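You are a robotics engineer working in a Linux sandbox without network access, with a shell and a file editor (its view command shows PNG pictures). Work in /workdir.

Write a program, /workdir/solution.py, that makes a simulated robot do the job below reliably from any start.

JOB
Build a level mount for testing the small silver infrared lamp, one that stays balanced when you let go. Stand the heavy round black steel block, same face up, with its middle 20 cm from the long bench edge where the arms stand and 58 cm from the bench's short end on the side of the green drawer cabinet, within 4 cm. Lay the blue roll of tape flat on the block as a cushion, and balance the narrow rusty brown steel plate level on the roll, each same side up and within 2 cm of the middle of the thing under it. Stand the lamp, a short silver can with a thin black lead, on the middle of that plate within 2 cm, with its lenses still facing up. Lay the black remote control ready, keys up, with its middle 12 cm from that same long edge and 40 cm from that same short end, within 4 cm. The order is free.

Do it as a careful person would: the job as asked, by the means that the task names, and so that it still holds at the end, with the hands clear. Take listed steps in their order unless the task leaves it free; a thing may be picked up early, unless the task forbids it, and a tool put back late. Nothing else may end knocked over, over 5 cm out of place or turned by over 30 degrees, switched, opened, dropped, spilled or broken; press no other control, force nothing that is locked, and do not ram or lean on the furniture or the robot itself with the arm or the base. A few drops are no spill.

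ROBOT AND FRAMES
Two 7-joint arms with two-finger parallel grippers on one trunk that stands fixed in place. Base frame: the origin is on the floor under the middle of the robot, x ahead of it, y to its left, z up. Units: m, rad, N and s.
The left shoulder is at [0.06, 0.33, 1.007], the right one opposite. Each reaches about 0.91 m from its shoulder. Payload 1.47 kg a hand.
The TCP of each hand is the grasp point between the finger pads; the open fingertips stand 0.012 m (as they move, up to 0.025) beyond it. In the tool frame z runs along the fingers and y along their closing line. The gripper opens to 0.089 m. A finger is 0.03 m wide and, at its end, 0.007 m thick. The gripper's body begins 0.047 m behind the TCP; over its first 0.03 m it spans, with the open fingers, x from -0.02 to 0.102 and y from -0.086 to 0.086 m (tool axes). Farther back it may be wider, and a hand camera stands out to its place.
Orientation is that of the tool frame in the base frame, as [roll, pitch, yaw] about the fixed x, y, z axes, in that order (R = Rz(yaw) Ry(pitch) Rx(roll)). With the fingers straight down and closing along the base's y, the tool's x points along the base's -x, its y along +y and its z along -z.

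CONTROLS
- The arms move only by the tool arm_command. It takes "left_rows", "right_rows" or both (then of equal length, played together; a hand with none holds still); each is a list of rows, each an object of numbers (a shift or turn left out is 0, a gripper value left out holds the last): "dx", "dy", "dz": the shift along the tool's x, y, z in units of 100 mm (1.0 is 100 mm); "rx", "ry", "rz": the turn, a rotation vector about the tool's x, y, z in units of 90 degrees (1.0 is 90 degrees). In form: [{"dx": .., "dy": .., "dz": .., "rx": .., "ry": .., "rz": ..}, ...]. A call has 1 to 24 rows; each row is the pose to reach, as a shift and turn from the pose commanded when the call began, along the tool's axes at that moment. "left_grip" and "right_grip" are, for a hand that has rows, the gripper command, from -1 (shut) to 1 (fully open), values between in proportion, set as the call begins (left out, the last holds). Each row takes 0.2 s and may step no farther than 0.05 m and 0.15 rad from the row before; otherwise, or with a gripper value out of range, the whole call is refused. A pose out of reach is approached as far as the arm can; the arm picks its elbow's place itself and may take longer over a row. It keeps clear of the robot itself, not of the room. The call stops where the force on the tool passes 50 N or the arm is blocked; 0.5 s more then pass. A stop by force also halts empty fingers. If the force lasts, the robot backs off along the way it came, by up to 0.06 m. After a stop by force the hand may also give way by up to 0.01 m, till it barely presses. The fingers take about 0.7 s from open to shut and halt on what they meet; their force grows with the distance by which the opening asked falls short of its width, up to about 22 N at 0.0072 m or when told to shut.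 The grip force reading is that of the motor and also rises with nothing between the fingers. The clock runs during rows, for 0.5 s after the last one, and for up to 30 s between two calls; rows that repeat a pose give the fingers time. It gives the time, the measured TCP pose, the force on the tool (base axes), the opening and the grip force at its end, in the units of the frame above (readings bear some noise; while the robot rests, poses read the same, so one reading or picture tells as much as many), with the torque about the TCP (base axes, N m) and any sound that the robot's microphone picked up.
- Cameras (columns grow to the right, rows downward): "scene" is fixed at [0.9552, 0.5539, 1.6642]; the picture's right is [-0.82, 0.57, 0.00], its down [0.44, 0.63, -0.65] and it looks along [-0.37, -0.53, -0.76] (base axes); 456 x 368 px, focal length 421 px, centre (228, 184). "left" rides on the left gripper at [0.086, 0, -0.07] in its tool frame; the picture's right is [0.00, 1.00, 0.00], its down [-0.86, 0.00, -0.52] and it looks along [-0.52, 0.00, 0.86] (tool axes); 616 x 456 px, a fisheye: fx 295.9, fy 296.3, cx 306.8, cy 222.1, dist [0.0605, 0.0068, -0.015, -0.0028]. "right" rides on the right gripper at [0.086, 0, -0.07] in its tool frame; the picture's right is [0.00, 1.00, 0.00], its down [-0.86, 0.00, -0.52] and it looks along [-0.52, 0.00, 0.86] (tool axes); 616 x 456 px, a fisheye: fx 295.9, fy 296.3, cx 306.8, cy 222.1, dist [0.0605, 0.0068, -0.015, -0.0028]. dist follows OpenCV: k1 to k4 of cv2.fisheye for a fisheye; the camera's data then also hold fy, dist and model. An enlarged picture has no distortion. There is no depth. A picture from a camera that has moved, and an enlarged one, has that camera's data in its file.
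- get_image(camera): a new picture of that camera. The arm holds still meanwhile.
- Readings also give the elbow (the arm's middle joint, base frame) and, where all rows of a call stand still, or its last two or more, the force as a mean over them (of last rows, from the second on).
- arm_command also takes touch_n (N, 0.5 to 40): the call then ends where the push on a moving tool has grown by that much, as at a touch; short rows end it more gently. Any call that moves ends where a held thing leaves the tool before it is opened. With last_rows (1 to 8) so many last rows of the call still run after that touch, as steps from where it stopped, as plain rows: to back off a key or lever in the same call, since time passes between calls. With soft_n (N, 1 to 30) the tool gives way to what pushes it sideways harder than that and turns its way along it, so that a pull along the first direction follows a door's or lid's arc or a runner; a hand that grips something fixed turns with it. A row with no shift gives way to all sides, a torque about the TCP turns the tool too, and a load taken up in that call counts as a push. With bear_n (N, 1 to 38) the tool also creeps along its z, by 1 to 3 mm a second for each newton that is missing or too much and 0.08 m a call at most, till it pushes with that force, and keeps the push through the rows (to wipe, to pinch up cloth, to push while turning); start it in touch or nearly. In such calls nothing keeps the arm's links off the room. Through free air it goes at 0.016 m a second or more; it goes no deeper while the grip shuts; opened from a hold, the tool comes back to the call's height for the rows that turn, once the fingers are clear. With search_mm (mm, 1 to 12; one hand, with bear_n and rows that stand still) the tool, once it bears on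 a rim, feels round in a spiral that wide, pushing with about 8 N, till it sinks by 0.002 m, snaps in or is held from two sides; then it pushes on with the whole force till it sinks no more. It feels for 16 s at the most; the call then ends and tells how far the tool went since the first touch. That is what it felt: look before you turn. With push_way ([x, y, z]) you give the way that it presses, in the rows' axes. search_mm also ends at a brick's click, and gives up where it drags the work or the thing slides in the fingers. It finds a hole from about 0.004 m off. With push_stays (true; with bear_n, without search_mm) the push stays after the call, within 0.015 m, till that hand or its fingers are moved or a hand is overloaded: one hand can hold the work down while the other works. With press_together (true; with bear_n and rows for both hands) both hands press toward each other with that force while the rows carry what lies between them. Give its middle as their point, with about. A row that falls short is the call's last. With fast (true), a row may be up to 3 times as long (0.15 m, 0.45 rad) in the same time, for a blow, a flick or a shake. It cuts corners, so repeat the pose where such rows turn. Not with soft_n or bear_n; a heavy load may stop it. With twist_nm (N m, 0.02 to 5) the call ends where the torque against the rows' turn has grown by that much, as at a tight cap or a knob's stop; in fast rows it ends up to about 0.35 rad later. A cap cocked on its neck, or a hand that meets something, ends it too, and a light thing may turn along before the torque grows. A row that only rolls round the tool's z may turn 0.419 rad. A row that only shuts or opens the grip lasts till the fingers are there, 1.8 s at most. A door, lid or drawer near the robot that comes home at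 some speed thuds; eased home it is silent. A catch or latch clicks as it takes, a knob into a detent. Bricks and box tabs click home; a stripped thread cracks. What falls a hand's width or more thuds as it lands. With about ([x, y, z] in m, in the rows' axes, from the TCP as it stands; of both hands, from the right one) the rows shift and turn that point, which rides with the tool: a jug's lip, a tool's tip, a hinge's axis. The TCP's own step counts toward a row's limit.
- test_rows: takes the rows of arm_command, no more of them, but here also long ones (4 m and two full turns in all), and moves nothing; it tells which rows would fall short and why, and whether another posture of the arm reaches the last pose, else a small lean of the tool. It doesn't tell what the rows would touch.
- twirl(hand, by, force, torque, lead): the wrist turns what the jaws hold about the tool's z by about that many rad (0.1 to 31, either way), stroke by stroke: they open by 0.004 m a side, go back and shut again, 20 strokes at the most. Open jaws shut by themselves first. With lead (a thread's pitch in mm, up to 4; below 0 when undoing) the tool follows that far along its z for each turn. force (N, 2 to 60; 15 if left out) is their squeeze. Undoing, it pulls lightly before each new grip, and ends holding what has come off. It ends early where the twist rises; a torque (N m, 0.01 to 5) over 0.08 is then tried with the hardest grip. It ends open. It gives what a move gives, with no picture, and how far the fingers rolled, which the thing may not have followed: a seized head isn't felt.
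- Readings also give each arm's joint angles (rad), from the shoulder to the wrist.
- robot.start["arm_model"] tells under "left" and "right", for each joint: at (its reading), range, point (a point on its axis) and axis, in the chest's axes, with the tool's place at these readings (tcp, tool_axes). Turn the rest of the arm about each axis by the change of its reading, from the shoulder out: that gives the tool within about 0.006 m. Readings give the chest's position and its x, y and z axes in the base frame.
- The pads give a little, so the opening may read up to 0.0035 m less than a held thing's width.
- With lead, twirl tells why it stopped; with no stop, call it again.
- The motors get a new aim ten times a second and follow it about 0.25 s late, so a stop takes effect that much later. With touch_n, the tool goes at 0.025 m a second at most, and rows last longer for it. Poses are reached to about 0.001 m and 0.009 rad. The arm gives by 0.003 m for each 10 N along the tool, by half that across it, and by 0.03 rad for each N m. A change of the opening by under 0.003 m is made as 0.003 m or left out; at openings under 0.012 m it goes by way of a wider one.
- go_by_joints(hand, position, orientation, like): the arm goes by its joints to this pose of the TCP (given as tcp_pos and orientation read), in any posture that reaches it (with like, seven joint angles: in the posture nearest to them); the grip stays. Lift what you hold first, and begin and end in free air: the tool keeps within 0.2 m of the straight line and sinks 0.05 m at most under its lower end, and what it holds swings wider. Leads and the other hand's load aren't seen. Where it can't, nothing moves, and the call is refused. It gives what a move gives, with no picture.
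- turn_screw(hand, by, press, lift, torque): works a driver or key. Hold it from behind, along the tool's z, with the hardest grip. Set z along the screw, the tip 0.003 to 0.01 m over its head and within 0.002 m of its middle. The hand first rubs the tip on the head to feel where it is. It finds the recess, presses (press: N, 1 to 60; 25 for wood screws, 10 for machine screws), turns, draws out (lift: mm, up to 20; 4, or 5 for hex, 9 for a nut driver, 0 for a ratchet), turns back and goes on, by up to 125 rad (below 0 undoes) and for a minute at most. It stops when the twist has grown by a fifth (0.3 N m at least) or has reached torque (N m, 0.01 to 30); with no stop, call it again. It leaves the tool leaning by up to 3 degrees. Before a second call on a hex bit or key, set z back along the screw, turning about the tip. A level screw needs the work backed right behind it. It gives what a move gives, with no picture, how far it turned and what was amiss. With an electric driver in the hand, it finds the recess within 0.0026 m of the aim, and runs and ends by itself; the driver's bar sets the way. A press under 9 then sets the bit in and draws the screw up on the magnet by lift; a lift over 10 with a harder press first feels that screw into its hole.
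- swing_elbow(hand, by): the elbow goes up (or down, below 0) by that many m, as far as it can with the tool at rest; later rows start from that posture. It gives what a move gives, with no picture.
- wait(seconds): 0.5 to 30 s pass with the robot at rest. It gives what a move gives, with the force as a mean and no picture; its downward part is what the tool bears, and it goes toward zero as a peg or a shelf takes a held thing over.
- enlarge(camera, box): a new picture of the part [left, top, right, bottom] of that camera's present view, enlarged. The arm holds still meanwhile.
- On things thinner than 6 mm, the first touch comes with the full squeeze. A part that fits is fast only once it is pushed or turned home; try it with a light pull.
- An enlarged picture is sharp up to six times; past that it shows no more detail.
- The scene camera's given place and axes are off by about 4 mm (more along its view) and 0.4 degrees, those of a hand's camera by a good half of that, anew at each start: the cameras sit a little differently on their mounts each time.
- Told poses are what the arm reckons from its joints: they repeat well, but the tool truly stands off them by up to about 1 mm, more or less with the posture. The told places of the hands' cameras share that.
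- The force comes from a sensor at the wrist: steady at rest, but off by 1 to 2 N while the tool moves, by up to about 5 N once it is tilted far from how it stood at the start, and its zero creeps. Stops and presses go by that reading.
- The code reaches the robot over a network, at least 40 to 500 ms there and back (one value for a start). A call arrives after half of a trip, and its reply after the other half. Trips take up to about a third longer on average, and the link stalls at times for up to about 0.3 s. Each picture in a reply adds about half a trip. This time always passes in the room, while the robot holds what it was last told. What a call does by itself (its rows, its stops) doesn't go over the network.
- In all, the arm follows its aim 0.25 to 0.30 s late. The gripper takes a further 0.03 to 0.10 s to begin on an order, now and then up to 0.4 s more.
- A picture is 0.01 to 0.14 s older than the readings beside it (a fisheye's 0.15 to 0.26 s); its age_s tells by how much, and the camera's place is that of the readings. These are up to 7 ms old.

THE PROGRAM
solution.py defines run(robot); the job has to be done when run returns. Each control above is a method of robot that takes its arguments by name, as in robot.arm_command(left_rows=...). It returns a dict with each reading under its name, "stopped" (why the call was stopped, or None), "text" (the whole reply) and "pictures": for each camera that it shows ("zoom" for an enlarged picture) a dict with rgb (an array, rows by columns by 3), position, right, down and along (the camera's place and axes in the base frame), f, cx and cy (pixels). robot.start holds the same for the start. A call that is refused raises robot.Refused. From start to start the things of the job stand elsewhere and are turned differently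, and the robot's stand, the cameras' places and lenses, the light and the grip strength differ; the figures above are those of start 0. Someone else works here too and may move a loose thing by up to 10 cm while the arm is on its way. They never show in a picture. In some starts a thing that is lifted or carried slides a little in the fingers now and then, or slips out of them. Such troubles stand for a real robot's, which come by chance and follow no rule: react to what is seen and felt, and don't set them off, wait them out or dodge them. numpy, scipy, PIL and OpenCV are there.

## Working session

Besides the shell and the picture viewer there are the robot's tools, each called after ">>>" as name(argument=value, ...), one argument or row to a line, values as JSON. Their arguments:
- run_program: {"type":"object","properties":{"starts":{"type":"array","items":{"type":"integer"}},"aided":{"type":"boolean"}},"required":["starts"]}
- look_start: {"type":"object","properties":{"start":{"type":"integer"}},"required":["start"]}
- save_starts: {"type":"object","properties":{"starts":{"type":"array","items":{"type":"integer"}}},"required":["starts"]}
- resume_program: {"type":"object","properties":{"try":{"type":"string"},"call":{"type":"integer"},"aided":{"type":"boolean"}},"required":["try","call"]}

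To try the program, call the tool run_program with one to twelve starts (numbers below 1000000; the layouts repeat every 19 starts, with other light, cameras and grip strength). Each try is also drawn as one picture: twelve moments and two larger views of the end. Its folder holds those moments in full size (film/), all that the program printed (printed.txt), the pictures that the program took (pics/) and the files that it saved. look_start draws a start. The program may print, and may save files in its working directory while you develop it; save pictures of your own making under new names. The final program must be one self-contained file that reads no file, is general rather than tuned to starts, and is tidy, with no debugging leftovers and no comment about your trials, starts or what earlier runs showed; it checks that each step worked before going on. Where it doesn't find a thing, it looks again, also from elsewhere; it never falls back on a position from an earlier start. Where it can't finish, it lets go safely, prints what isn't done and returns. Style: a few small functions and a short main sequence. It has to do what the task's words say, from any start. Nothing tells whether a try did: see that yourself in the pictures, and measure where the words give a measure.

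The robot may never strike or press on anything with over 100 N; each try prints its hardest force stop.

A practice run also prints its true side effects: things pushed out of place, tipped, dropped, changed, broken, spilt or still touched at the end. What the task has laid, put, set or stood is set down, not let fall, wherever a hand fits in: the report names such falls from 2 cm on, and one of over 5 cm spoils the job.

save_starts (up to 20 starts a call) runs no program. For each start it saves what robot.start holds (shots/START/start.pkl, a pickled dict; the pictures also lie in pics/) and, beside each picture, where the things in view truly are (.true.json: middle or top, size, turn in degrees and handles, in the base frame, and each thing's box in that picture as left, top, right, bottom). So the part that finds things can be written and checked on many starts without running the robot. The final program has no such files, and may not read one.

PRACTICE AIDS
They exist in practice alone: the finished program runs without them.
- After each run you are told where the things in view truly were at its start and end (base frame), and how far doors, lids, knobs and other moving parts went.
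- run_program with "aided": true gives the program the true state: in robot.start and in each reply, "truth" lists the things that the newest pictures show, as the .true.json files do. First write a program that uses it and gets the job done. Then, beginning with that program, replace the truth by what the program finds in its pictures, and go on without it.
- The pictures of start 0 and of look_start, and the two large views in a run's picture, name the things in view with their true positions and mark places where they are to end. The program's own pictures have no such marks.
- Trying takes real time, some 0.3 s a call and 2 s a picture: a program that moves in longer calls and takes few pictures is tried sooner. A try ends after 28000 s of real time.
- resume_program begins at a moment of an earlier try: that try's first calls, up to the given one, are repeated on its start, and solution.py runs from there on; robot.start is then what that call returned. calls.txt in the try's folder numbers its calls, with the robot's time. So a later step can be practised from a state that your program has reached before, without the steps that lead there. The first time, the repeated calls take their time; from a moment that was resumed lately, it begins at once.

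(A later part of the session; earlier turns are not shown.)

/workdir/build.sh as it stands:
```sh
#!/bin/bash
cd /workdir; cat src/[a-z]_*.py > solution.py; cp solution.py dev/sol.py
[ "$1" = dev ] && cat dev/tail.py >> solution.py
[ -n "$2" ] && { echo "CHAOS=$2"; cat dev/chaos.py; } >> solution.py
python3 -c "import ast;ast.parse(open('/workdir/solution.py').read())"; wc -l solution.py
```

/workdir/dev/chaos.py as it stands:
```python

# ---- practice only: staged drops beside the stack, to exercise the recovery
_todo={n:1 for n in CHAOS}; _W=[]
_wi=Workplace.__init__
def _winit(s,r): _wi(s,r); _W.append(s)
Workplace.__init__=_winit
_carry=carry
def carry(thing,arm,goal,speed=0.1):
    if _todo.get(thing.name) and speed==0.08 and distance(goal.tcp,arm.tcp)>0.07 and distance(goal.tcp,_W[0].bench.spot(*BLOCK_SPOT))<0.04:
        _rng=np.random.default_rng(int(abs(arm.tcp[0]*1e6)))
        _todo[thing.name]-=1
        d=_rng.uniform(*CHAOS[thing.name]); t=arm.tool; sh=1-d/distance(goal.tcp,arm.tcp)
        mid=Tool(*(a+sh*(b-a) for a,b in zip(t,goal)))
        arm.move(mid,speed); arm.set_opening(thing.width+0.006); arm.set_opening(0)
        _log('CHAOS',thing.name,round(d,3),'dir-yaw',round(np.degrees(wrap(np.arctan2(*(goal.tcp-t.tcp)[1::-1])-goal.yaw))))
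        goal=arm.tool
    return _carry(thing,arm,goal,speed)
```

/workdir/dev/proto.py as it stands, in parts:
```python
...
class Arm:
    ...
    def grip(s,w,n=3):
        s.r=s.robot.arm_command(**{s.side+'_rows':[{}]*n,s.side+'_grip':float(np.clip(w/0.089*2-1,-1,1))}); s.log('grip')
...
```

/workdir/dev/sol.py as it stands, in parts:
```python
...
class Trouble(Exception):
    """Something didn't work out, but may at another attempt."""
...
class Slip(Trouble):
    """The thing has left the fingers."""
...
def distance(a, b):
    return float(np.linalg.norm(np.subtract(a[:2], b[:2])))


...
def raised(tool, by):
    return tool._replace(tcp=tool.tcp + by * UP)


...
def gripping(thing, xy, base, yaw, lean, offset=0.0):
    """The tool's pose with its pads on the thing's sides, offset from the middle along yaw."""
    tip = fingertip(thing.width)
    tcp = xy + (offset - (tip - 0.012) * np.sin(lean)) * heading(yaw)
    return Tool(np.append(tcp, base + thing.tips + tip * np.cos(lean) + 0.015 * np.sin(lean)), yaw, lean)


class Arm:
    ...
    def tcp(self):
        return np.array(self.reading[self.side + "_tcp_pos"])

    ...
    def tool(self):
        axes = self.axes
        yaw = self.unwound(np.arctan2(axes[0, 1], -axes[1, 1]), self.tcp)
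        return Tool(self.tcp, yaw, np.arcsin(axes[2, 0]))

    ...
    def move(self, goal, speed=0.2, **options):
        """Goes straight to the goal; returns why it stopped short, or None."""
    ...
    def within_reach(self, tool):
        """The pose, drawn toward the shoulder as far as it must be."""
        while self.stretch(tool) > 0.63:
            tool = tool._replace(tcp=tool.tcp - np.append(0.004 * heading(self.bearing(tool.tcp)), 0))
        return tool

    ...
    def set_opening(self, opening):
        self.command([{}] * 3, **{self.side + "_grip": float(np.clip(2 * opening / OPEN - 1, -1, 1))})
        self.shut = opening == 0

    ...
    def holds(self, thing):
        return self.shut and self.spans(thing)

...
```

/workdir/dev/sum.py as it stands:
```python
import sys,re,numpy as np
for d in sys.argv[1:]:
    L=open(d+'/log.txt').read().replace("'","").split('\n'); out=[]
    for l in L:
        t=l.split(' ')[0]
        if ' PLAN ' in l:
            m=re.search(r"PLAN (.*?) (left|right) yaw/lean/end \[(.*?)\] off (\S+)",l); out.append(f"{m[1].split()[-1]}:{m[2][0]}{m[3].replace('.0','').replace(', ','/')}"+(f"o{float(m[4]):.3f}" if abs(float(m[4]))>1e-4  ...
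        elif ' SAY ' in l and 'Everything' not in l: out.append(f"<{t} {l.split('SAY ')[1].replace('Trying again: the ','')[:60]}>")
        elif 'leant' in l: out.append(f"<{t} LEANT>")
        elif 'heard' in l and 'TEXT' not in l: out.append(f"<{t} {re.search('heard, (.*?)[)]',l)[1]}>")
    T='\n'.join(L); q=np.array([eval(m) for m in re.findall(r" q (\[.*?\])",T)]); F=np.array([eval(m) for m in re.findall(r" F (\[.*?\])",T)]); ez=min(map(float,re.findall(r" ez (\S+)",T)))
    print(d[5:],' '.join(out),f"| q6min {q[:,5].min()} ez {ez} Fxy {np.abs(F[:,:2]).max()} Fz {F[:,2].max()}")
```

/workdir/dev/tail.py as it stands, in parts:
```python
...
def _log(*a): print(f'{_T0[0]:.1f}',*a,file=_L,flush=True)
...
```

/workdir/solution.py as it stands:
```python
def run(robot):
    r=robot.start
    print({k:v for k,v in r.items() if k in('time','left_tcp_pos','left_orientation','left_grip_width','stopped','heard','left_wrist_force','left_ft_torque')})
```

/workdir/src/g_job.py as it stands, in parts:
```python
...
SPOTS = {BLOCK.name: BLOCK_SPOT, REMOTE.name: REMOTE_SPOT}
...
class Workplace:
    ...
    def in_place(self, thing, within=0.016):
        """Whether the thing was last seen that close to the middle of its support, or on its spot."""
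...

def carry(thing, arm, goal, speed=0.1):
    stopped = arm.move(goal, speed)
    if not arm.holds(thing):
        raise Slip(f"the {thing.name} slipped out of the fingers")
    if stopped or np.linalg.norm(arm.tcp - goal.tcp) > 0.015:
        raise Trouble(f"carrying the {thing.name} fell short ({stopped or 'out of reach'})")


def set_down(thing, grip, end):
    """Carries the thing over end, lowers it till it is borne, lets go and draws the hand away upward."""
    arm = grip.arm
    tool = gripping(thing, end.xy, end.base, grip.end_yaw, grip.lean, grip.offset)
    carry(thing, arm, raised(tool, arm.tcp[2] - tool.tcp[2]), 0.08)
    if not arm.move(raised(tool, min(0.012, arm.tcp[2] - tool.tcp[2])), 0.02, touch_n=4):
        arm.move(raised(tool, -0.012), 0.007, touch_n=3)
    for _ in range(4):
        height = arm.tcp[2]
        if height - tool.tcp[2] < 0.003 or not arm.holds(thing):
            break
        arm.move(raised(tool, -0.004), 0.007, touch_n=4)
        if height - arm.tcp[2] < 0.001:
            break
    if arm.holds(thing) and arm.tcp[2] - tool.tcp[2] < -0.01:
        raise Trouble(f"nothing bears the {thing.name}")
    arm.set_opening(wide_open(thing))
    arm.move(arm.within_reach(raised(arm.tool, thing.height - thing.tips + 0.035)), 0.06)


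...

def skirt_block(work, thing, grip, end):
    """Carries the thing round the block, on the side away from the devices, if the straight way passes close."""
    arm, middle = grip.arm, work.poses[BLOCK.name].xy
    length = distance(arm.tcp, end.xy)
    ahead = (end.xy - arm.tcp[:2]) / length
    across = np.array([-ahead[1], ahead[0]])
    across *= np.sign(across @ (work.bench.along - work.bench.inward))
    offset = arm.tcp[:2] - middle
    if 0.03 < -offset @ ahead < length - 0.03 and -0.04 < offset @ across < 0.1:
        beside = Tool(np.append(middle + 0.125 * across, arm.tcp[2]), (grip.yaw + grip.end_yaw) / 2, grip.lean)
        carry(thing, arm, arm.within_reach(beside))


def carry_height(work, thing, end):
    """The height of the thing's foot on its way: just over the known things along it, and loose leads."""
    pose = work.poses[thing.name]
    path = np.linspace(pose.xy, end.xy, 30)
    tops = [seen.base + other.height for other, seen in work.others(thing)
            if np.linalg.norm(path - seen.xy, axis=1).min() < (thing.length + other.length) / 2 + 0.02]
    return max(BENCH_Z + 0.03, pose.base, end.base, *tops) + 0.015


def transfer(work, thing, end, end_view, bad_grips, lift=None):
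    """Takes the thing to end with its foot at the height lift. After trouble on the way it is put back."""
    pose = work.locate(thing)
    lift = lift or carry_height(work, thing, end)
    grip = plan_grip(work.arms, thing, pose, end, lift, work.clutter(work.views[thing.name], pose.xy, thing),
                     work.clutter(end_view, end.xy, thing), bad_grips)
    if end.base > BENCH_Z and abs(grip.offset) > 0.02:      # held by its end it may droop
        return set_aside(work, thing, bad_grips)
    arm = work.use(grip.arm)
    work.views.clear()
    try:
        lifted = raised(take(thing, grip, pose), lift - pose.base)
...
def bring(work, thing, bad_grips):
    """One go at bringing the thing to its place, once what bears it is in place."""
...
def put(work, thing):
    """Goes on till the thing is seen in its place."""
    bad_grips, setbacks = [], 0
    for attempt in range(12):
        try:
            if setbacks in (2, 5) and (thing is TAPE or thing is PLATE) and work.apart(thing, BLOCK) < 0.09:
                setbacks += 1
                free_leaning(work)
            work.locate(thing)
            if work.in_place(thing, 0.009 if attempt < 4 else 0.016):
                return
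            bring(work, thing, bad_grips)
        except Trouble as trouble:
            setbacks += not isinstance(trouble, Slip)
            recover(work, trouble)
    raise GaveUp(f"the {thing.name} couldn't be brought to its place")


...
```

View /workdir/dev/h.png

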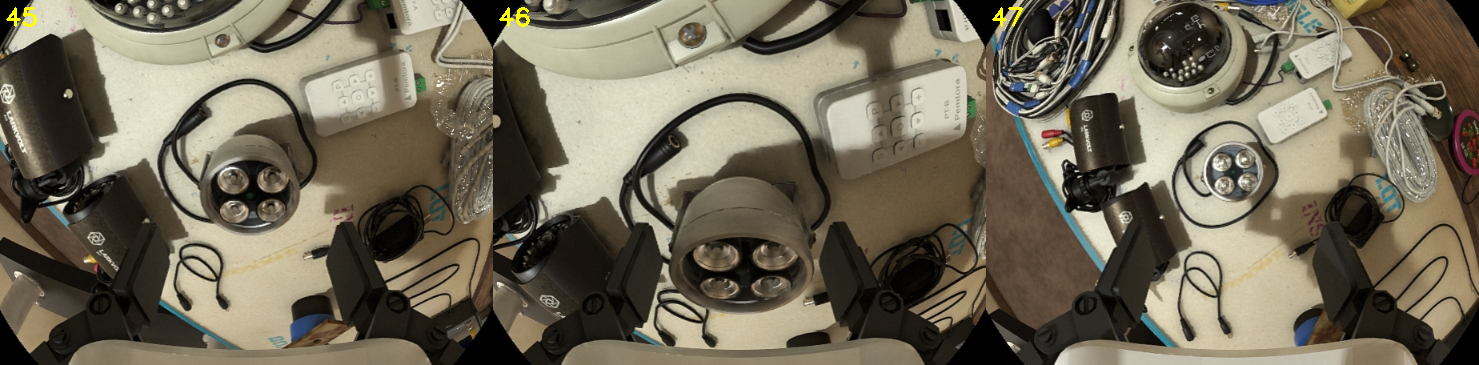

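```bash
cd /workdir && python3 - <<'X'
p='src/g_job.py'; s=open(p).read()
def rep(a,b):
    global s
    assert s.count(a)==1,a
    s=s.replace(a,b)
rep('''def carry(thing, arm, goal, speed=0.1):
    stopped = arm.move(goal, speed)
    if not arm.holds(thing):
        raise Slip(f"the {thing.name} slipped out of the fingers")
''','''def check_hold(thing, arm):
    if not arm.holds(thing):
        raise Slip(f"the {thing.name} slipped out of the fingers")


def carry(thing, arm, goal, speed=0.1):
    stopped = arm.move(goal, speed)
    check_hold(thing, arm)
''')
rep('''    if arm.holds(thing) and arm.tcp[2] - tool.tcp[2] < -0.01:
        raise Trouble(f"nothing bears the {thing.name}")
''','''    if arm.tcp[2] - tool.tcp[2] > 0.015:
        check_hold(thing, arm)
    if arm.holds(thing) and arm.tcp[2] - tool.tcp[2] < -0.01:
        raise Trouble(f"nothing bears the {thing.name}")
''')
rep('''    length = distance(arm.tcp, end.xy)
    ahead = (end.xy - arm.tcp[:2]) / length
''','''    length = distance(arm.tcp, end.xy)
    ahead = (end.xy - arm.tcp[:2]) / max(length, 0.001)
''')
rep('''    """Goes on till the thing is seen in its place."""
    bad_grips, setbacks = [], 0
''','''    """Goes on till the thing is seen in its place. One that fell onto its spot is set down properly."""
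    bad_grips, setbacks, fell = [], 0, False
''')
rep('''            if work.in_place(thing, 0.009 if attempt < 4 else 0.016):
                return
            bring(work, thing, bad_grips)
        except Trouble as trouble:
''','''            if work.in_place(thing, 0.009 if attempt < 4 else 0.016) and not fell:
                return
            bring(work, thing, bad_grips)
            fell = False
        except Trouble as trouble:
            fell |= isinstance(trouble, Slip) and thing.name in SPOTS
''')
open(p,'w').write(s)
X
sed -n '/^def set_down/,/^def find_support/p' src/g_job.py
```

```text
def set_down(thing, grip, end):
    """Carries the thing over end, lowers it till it is borne, lets go and draws the hand away upward."""
    arm = grip.arm
    tool = gripping(thing, end.xy, end.base, grip.end_yaw, grip.lean, grip.offset)
    carry(thing, arm, raised(tool, arm.tcp[2] - tool.tcp[2]), 0.08)
    if not arm.move(raised(tool, min(0.012, arm.tcp[2] - tool.tcp[2])), 0.02, touch_n=4):
        arm.move(raised(tool, -0.012), 0.007, touch_n=3)
    for _ in range(4):
        height = arm.tcp[2]
        if height - tool.tcp[2] < 0.003 or not arm.holds(thing):
            break
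        arm.move(raised(tool, -0.004), 0.007, touch_n=4)
        if height - arm.tcp[2] < 0.001:
            break
    if arm.tcp[2] - tool.tcp[2] > 0.015:
        check_hold(thing, arm)
    if arm.holds(thing) and arm.tcp[2] - tool.tcp[2] < -0.01:
        raise Trouble(f"nothing bears the {thing.name}")
    arm.set_opening(wide_open(thing))
    arm.move(arm.within_reach(raised(arm.tool, thing.height - thing.tips + 0.035)), 0.06)


def find_support(thing, grip, end):
```

```bash
cd /workdir && python3 - <<'X'
p='src/g_job.py'; s=open(p).read()
a='''    if arm.tcp[2] - tool.tcp[2] > 0.015:
        check_hold(thing, arm)
    if arm.holds(thing) and arm.tcp[2] - tool.tcp[2] < -0.01:
'''
assert a in s
s=s.replace(a,'''    check_hold(thing, arm)
    if arm.tcp[2] - tool.tcp[2] < -0.01:
''')
open(p,'w').write(s)
X
./build.sh dev; cat >> solution.py <<'X'

# practice only: staged drop of the remote and block over their spots
_todo={'remote control':1,'steel block':1}; _carry=carry
def carry(thing,arm,goal,speed=0.1):
    _carry(thing,arm,goal,speed)
    if speed==0.08 and _todo.get(thing.name):
        _todo[thing.name]=0; arm.set_opening(thing.width+0.006); arm.set_opening(0); _log('CHAOS',thing.name)
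X
```

```text
1007 solution.py
```

>>> run_program(
  starts=[9],
  aided=true,
)

```text
start 9: the program ran to its end; ended at 370 s after 211 calls; force stops 0; side effects: remote was dropped, not set down; remote control was let fall 6 cm into its place; picture: runs/040_start9/film.png
truly, at the start (base frame, m): round steel block middle [0.804, -0.055, 0.881], turned 78.0 degrees; test area top [0.51, -0.08, 0.86], turned -90.0 degrees; insulating tape middle [0.67, -0.165, 0.869], turned -18.0 degrees; rusty steel plate middle [0.584, -0.22, 0.863], turned -90.0 degrees; infrared lamp middle [0.618, 0.277, 0.895], turned -90.0 degrees; remote control middle [0.697, 0.212, 0.866], turned -90.0 degrees; extension jack middle [0.436, 0.143, 0.866], turned 173.0 degrees; camera stand middle [0.448, 0.244, 0.893], turned to -0.0 degrees (shut 0.0, open 70.0); extension plug middle [0.481, 0.115, 0.865], turned -14.0 degrees; pink power jack middle [0.386, 0.251, 0.866], turned -169.0 degrees; black power lead middle [0.414, 0.256, 0.869]; coupler's grey jack middle [0.513, -0.35, 0.867], turned 90.0 degrees; wing nut middle [0.475, 0.239, 0.873], turned to -0.0 degrees (shut 0.0, open 90.0); black video lead middle [0.414, 0.262, 0.868]; camera B2 video jack middle [0.387, 0.265, 0.867], turned 180.0 degrees; marker pen middle [0.428, -0.41, 0.869], turned -87.0 degrees
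truly, at the end (base frame, m): round steel block middle [0.576, 0.03, 0.877], turned 76.0 degrees; test area top [0.51, -0.08, 0.86], turned -90.0 degrees; insulating tape middle [0.58, 0.028, 0.903], turned -37.0 degrees; rusty steel plate middle [0.579, 0.027, 0.916], turned -121.0 degrees; infrared lamp middle [0.575, 0.024, 0.953], turned -91.0 degrees; remote control middle [0.497, -0.151, 0.866], turned -130.0 degrees; white terminal plug middle [0.466, 0.544, 0.889], turned 123.0 degrees; big hank's outer power plug middle [0.47, 0.527, 0.887], turned 91.0 degrees; camera B1 video jack middle [0.44, 0.466, 0.867], turned 67.0 degrees; marker pen middle [0.428, -0.41, 0.869], turned -87.0 degrees; red power jack middle [0.447, 0.478, 0.867], turned 142.0 degrees; camera stand middle [0.467, 0.369, 0.891], turned to 4.6 degrees (shut 0.0, open 70.0); wing nut middle [0.496, 0.362, 0.91], turned to 0.0 degrees (shut 0.0, open 90.0); big hank's outer white video plug middle [0.487, 0.544, 0.89], turned 75.0 degrees; thin white lead middle [0.506, 0.513, 0.892]; small hook middle [0.409, 0.626, 0.886], turned -90.0 degrees
truly, parts that move: camera stand turns from 0 (shut) to 70 (open) degrees: -0 at the start, -0 to 4.6 on the way, 4.6 at the end; wing nut turns from 0 (shut) to 90 (open) degrees: -0 at the start, -0 to -0 on the way, 0 at the end; recorder switch turns from -12 (shut) to 12 (open) degrees: -12 at the start, -12 to -12 on the way, -12 at the end; erase button slides from 0 (shut) to 2 (open) mm: -0 at the start, -0 to -0 on the way, -0 at the end; snapshot button slides from 0 (shut) to 2 (open) mm: -0 at the start, -0 to -0 on the way, -0 at the end; wing nut turns from 0 (shut) to 90 (open) degrees: -0 at the start, -0 to -0 on the way, -0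 at the end; wing nut turns from 0 (shut) to 90 (open) degrees: 0 at the start, 0 to 0 on the way, 0 at the end; lamp bracket turns from 0 (shut) to 80 (open) degrees: 0 at the start, -0.8 to 0 on the way, -0.7 at the end
Everything is in place.
tilts [0, 0, 0, 1, 0]
```

```bash
cd /workdir && python3 dev/sum.py runs/040_*; grep -A4 CHAOS runs/040_start9/log.txt | grep -v TEXT | sed 's/ q \[.*ez [0-9.]*//' | cut -c1-150; ./build.sh
```

```text
040_start9 tape:r60/0/40 block:r20/35/20 <89.4 steel block slipped out of the fingers> block:l-30/0/-30 tape:r30/0/30 plate:r81/0/50 control:l0/5/-40o-0.024 <258.5 click, click> <258.5 remote control slipped out of the fingers> control:l-30/0/-40o-0.012 lamp:l-32/0/-33 | q6min 0.2 ez 1.17 Fxy 2.3 Fz 2.7
87.3 CHAOS steel block
89.4    r 9 {'touch_n': 4} [0.5716, 0.0262, 0.9229] F [-0.1, 0.2, 0.5] w 0.0 stopped in row 7 (right hand): the force on the tool changed by as much a
89.4 SAY Trying again: the steel block slipped out of the fingers
90.7    r 3 {'right_grip': -1.0} [0.5716, 0.0263, 0.9229] F [0.0, 0.1, 0.0] w 0.0  
--
253.2 CHAOS remote control
257.1    l 16 {'touch_n': 4} [0.477, -0.1349, 0.8997] F [0.0, -0.2, 2.7] w 0.0  
258.5    l 19 {'touch_n': 3} [0.4773, -0.1351, 0.9] F [-0.2, -0.3, 1.9] w 0.0 stopped in row 3 (left hand): the force on the tool changed by as much a
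258.5 SAY Trying again: the remote control slipped out of the fingers
953 solution.py
```

```bash
cd /workdir && python3 - <<'X'
p='src/g_job.py'; s=open(p).read()
def rep(a,b):
    global s
    assert s.count(a)==1,a
    s=s.replace(a,b)
rep('''def carry_height(work, thing, end):
    """The height of the thing's foot on its way: just over the known things along it, and loose leads."""
    pose = work.poses[thing.name]
''','''def carry_height(work, thing, pose, end):
    """The height of the thing's foot on its way: just over the known things along it, and loose leads."""
''')
rep('''def transfer(work, thing, end, end_view, bad_grips, lift=None):''','''def sink_when_clear(work, thing, grip, end):
    """Carries the thing on till nothing tall lies ahead, and lowers it there."""
    arm, lowest = grip.arm, carry_height(work, thing, end, end)
    tool = gripping(thing, end.xy, lowest, grip.end_yaw, grip.lean, grip.offset)
    if arm.tcp[2] > tool.tcp[2] + 0.01:
        back = next(back for back in np.linspace(arm.tcp[:2] - tool.tcp[:2], 0, 16)
                    if carry_height(work, thing, end._replace(xy=end.xy + back), end) <= lowest)
        for z in (arm.tcp[2], tool.tcp[2]):
            carry(thing, arm, arm.within_reach(tool._replace(tcp=np.append(tool.tcp[:2] + back, z))))


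def transfer(work, thing, end, end_view, bad_grips, lift=None):''')
rep("lift = lift or carry_height(work, thing, end)","lift = lift or carry_height(work, thing, pose, end)")
rep('''            skirt_block(work, thing, grip, end)
''','''            skirt_block(work, thing, grip, end)
            sink_when_clear(work, thing, grip, end)
''')
rep('''    if not arm.move(raised(tool, min(0.012, arm.tcp[2] - tool.tcp[2])), 0.02, touch_n=4):
        arm.move(raised(tool, -0.012), 0.007, touch_n=3)
''','''    touched = arm.move(raised(tool, min(0.016, arm.tcp[2] - tool.tcp[2])), 0.02, touch_n=4)
    if not touched and arm.holds(thing):
        arm.move(raised(tool, -0.012), 0.007, touch_n=3)
''')
open(p,'w').write(s)
X
./build.sh dev; sed -n '/^def transfer/,/^def set_aside/p' src/g_job.py
```

```text
1019 solution.py
def transfer(work, thing, end, end_view, bad_grips, lift=None):
    """Takes the thing to end with its foot at the height lift. After trouble on the way it is put back."""
    pose = work.locate(thing)
    lift = lift or carry_height(work, thing, pose, end)
    grip = plan_grip(work.arms, thing, pose, end, lift, work.clutter(work.views[thing.name], pose.xy, thing),
                     work.clutter(end_view, end.xy, thing), bad_grips)
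    if end.base > BENCH_Z and abs(grip.offset) > 0.02:      # held by its end it may droop
        return set_aside(work, thing, bad_grips)
    arm = work.use(grip.arm)
    work.views.clear()
    try:
        lifted = raised(take(thing, grip, pose), lift - pose.base)
        carry(thing, arm, lifted, 0.06)
        if end.base > pose.base:
            support = find_support(thing, grip, end)
            work.note(UNDER[thing.name], support)
            end = end._replace(xy=support.xy)
        elif thing is not BLOCK and end.base == BENCH_Z and BLOCK.name in work.poses:
            skirt_block(work, thing, grip, end)
            sink_when_clear(work, thing, grip, end)
        set_down(thing, grip, end)
        work.note(thing, end)
    except Trouble as trouble:
        if isinstance(trouble, BadGrip):
            bad_grips.append(grip)
        elif isinstance(trouble, Slip):
            work.note(thing, Pose(arm.tcp[:2], 0.0, BENCH_Z))
        elif arm.holds(thing):
            arm.rise(lifted.tcp[2])
            set_down(thing, grip._replace(end_yaw=grip.yaw), pose)
        raise


def set_aside(work, thing, bad_grips, least=0.04):
```

```bash
cd /workdir && ls && cat build.sh && wc -l src/*.py && ls runs | tail -5
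```

```text
build.sh
dev
pics
runs
shots
solution.py
src
start0
#!/bin/bash
cd /workdir; cat src/[a-z]_*.py > solution.py; cp solution.py dev/sol.py
[ "$1" = dev ] && cat dev/tail.py >> solution.py
[ -n "$2" ] && { echo "CHAOS=$2"; cat dev/chaos.py; } >> solution.py
python3 -c "import ast;ast.parse(open('/workdir/solution.py').read())"; wc -l solution.py
   53 src/a_head.py
   39 src/b_things.py
   81 src/c_vision.py
   70 src/d_bench.py
  197 src/e_arm.py
  106 src/f_plan.py
  419 src/g_job.py
  965 total
038_start197
038_start198
038_start199
039_start198
040_start9
```

```bash
cd /workdir && cat src/a_*.py src/b_*.py src/c_*.py
```

```text
"""Builds a level mount (block, tape, plate), stands the lamp on it and lays the remote ready.

Things are found by fitting their outlines in the hand cameras' pictures. Each one is gripped
from above, carried low, set down by touch and then looked at again.
"""
from collections import namedtuple
from itertools import product

import cv2
import numpy as np
from scipy.spatial import KDTree
from scipy.spatial.transform import Rotation

BENCH_Z = 0.86            # height of the bench top
TRIM = 0.017              # width of the teal strip along the bench's long edge
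BLOCK_SPOT = (0.20, 0.58)     # from the long edge, from the short end
REMOTE_SPOT = (0.12, 0.40)
TRAVEL_Z = BENCH_Z + 0.15    # the TCP height at which an empty hand clears the things on the bench
OPEN = 0.089              # widest opening of the gripper
CAMERA = np.array([0.086, 0.0, -0.07])    # the hand camera in the tool frame
UP = np.array([0.0, 0.0, 1.0])

Pose = namedtuple("Pose", "xy yaw base")   # a thing's middle, long axis and the height of its foot


class Trouble(Exception):
    """Something didn't work out, but may at another attempt."""


class BadGrip(Trouble):
    """This way of taking a thing doesn't fit."""


class Slip(Trouble):
    """The thing has left the fingers."""


class GaveUp(Exception):
    """No attempt is left."""


def heading(yaw):
    return np.array([np.cos(yaw), np.sin(yaw)])


def wrap(angle, period=2 * np.pi):
    return (angle + period / 2) % period - period / 2


def distance(a, b):
    return float(np.linalg.norm(np.subtract(a[:2], b[:2])))


# ---------------------------------------------------------------- the things

def circle(radius, count, middle=(0.0, 0.0), sign=1.0):
    """Outline points as rows of x, y and the outward normal (inward with sign -1)."""
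    normals = heading(np.arange(count) * 2 * np.pi / count).T
    return np.hstack([np.add(middle, radius * normals), sign * normals])


def rectangle(length, width):
    sides = [(t * length, s * width / 2, 0, s) for s in (-1, 1) for t in np.linspace(-0.45, 0.45, 16)]
    ends = [(s * length / 2, t * width, s, 0) for s in (-1, 1) for t in np.linspace(-0.38, 0.38, 8)]
    return np.array(sides + ends)


# length, width, height: its size; the width is what the fingers span
# period:  the turn after which it looks the same (0 for a round thing)
# walls, marks: outline points of its silhouette, and of what is seen on its top face
# tone:    weights of lightness and blueness under which it stands out at those points
# colour, patch: a test of lightness and blueness, and the ring (radii, share) that has to pass it
# sure:    the fit that counts as having found it
# tips:    how high above its foot the fingertips take it
Thing = namedtuple("Thing", "name length width height period walls marks tone colour patch sure tips")
NONE = np.zeros((0, 4))
LENSES = [circle(0.0088, 12, middle) for middle in product((-0.0113, 0.0113), repeat=2)]

BLOCK = Thing("steel block", 0.058, 0.058, 0.034, 0, circle(0.0292, 48), NONE, (-1, 0),
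              lambda light, blue: (light < -0.6) & (abs(blue - 0.15) < 0.55), (0, 0.024, 0.85), 0.5, 0.009)
TAPE = Thing("roll of tape", 0.062, 0.062, 0.019, 0, circle(0.031, 48), NONE, (0, 1),
             lambda light, blue: blue > 0.55, (0.022, 0.029, 0.6), 0.55, 0.006)
PLATE = Thing("steel plate", 0.103, 0.0425, 0.006, np.pi, rectangle(0.103, 0.0425), NONE, (-0.6, -0.8),
              lambda light, blue: (light < -0.3) & (blue < -0.3), (0.008, 0.019, 0.6), 0.55, 0.0)
REMOTE = Thing("remote control", 0.111, 0.039, 0.013, np.pi, rectangle(0.111, 0.0385), NONE, (-1, 0),
               lambda light, blue: blue > 0.55, (0, 0.013, 0.35), 0.55, 0.001)
LAMP = Thing("infrared lamp", 0.061, 0.061, 0.055, np.pi / 2, NONE,
             np.vstack(LENSES + [circle(0.026, 24, sign=-1.0)]), (1, 0),
             lambda light, blue: cv2.morphologyEx(light, cv2.MORPH_GRADIENT, np.ones((9, 9))) > 0.5,
             (0, 0.024, 0.6), 0.47, 0.025)


# ---------------------------------------------------------------- seeing

def project(picture, points):
    """Pixel places of points of the base frame."""
    rays = points - picture["position"]
    x, y, z = (rays @ picture[axis] for axis in ("right", "down", "along"))
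    off_axis = np.hypot(x, y) + 1e-9
    angle = np.minimum(np.arctan2(off_axis, z), 1.35)
    if "dist" in picture:
        radius = angle * np.polyval([*picture["dist"][::-1], 1.0], angle ** 2)
    else:
        radius = np.tan(angle)
    return np.stack([picture["cx"] + picture["f"] * radius * x / off_axis,
                     picture["cy"] + picture.get("fy", picture["f"]) * radius * y / off_axis], -1)


class View:
    """A picture as lightness, blueness and greenness, each relative to the pale sheet on the bench."""

    def __init__(self, picture, hand_parts=()):
        self.picture = picture
        rgb = cv2.GaussianBlur(picture["rgb"].astype(np.float32), (0, 0), 0.6) + 6.0
        grey = rgb.mean(2)
        rgb /= np.median(rgb[grey >= np.percentile(grey, 70)], 0)
        seen = np.ones(grey.shape, np.float32)
        for part in hand_parts:
            cv2.fillConvexPoly(seen, cv2.convexHull(project(picture, part).astype(np.int32)), 0)
        self.layers = np.dstack([np.log(rgb.mean(2)), np.log(rgb[..., 2] / rgb[..., 0]),
                                 np.log(rgb[..., 1] / rgb[..., 0]), cv2.erode(seen, np.ones((9, 9)))])

    def at(self, xy, z):
        """Lightness, blueness, greenness and visibility at a grid of places on a level plane."""
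        pixels = project(self.picture, np.dstack([xy, np.full(xy.shape[:2], z)])).astype(np.float32)
        light, blue, green, seen = cv2.split(cv2.remap(self.layers, pixels, None, cv2.INTER_LINEAR))
        return light, blue, green, seen > 0.99


def grid(middle, half, step):
    """A square of places; rows run along x and columns along y."""
    ticks = np.arange(-round(half / step), round(half / step) + 1) * step
    return np.dstack(np.meshgrid(middle[0] + ticks, middle[1] + ticks, indexing="ij"))


def outline_fit(thing, slope, corner, camera, top, places, yaw):
    """How well the thing's outline follows the edges of a top view (1 mm a pixel), at each place."""
    outline = np.vstack([thing.walls, thing.marks])
    turn = np.array([heading(yaw), heading(yaw + np.pi / 2)])
    points, normals = places[:, None] + outline[:, :2] @ turn, outline[:, 2:] @ turn
    to_camera = camera[:2] - points
    facing = ((to_camera * normals).sum(-1) > 0) & (np.arange(len(outline)) < len(thing.walls))
    points += facing[..., None] * to_camera * thing.height / (camera[2] - top + thing.height)
    cells = np.clip(np.rint((points - corner) * 1000).astype(int), 0, len(slope) - 1)
    return -(slope[cells[..., 0], cells[..., 1]] * normals).sum(-1).mean(1)


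def match(thing, view, near, radius, base):
    """The score (up to 1) and the pose of the best fit within radius of near."""
    top = base + thing.height
    xy = grid(near, radius + 0.09, 0.001)
    light, blue, _, seen = view.at(xy, top)
    inner, outer, share = thing.patch
    ring = np.linalg.norm(grid((0, 0), outer, 0.001), axis=2)
    ring = ((ring >= inner) & (ring <= outer)).astype(np.float32)
    likely = cv2.filter2D((thing.colour(light, blue) & seen).astype(np.float32), -1, ring / ring.sum())
    places = xy[::2, ::2][((likely > share) & (np.linalg.norm(xy - near, axis=2) < radius))[::2, ::2]]
    if not len(places):
        return 0.0, None
    tone = cv2.GaussianBlur(thing.tone[0] * light + thing.tone[1] * blue, (0, 0), 1.2)
    slope = np.dstack(np.gradient(tone)) * cv2.erode(seen.astype(np.uint8), np.ones((7, 7)))[..., None]
    slope /= np.linalg.norm(slope, axis=2, keepdims=True) + 0.04

    def best(places, yaws):
        fits = [outline_fit(thing, slope, xy[0, 0], view.picture["position"], top, places, yaw) for yaw in yaws]
        i, k = np.unravel_index(np.argmax(fits), np.shape(fits))
        return float(fits[i][k]), Pose(places[k], yaws[i], base)

    _, rough = best(places, np.arange(0, thing.period or 0.01, np.radians(5)))
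    return best(grid(rough.xy, 0.003, 0.0005).reshape(-1, 2),
                rough.yaw + np.radians(np.arange(-4, 4.1, 0.5) if thing.period else [0.0]))
```

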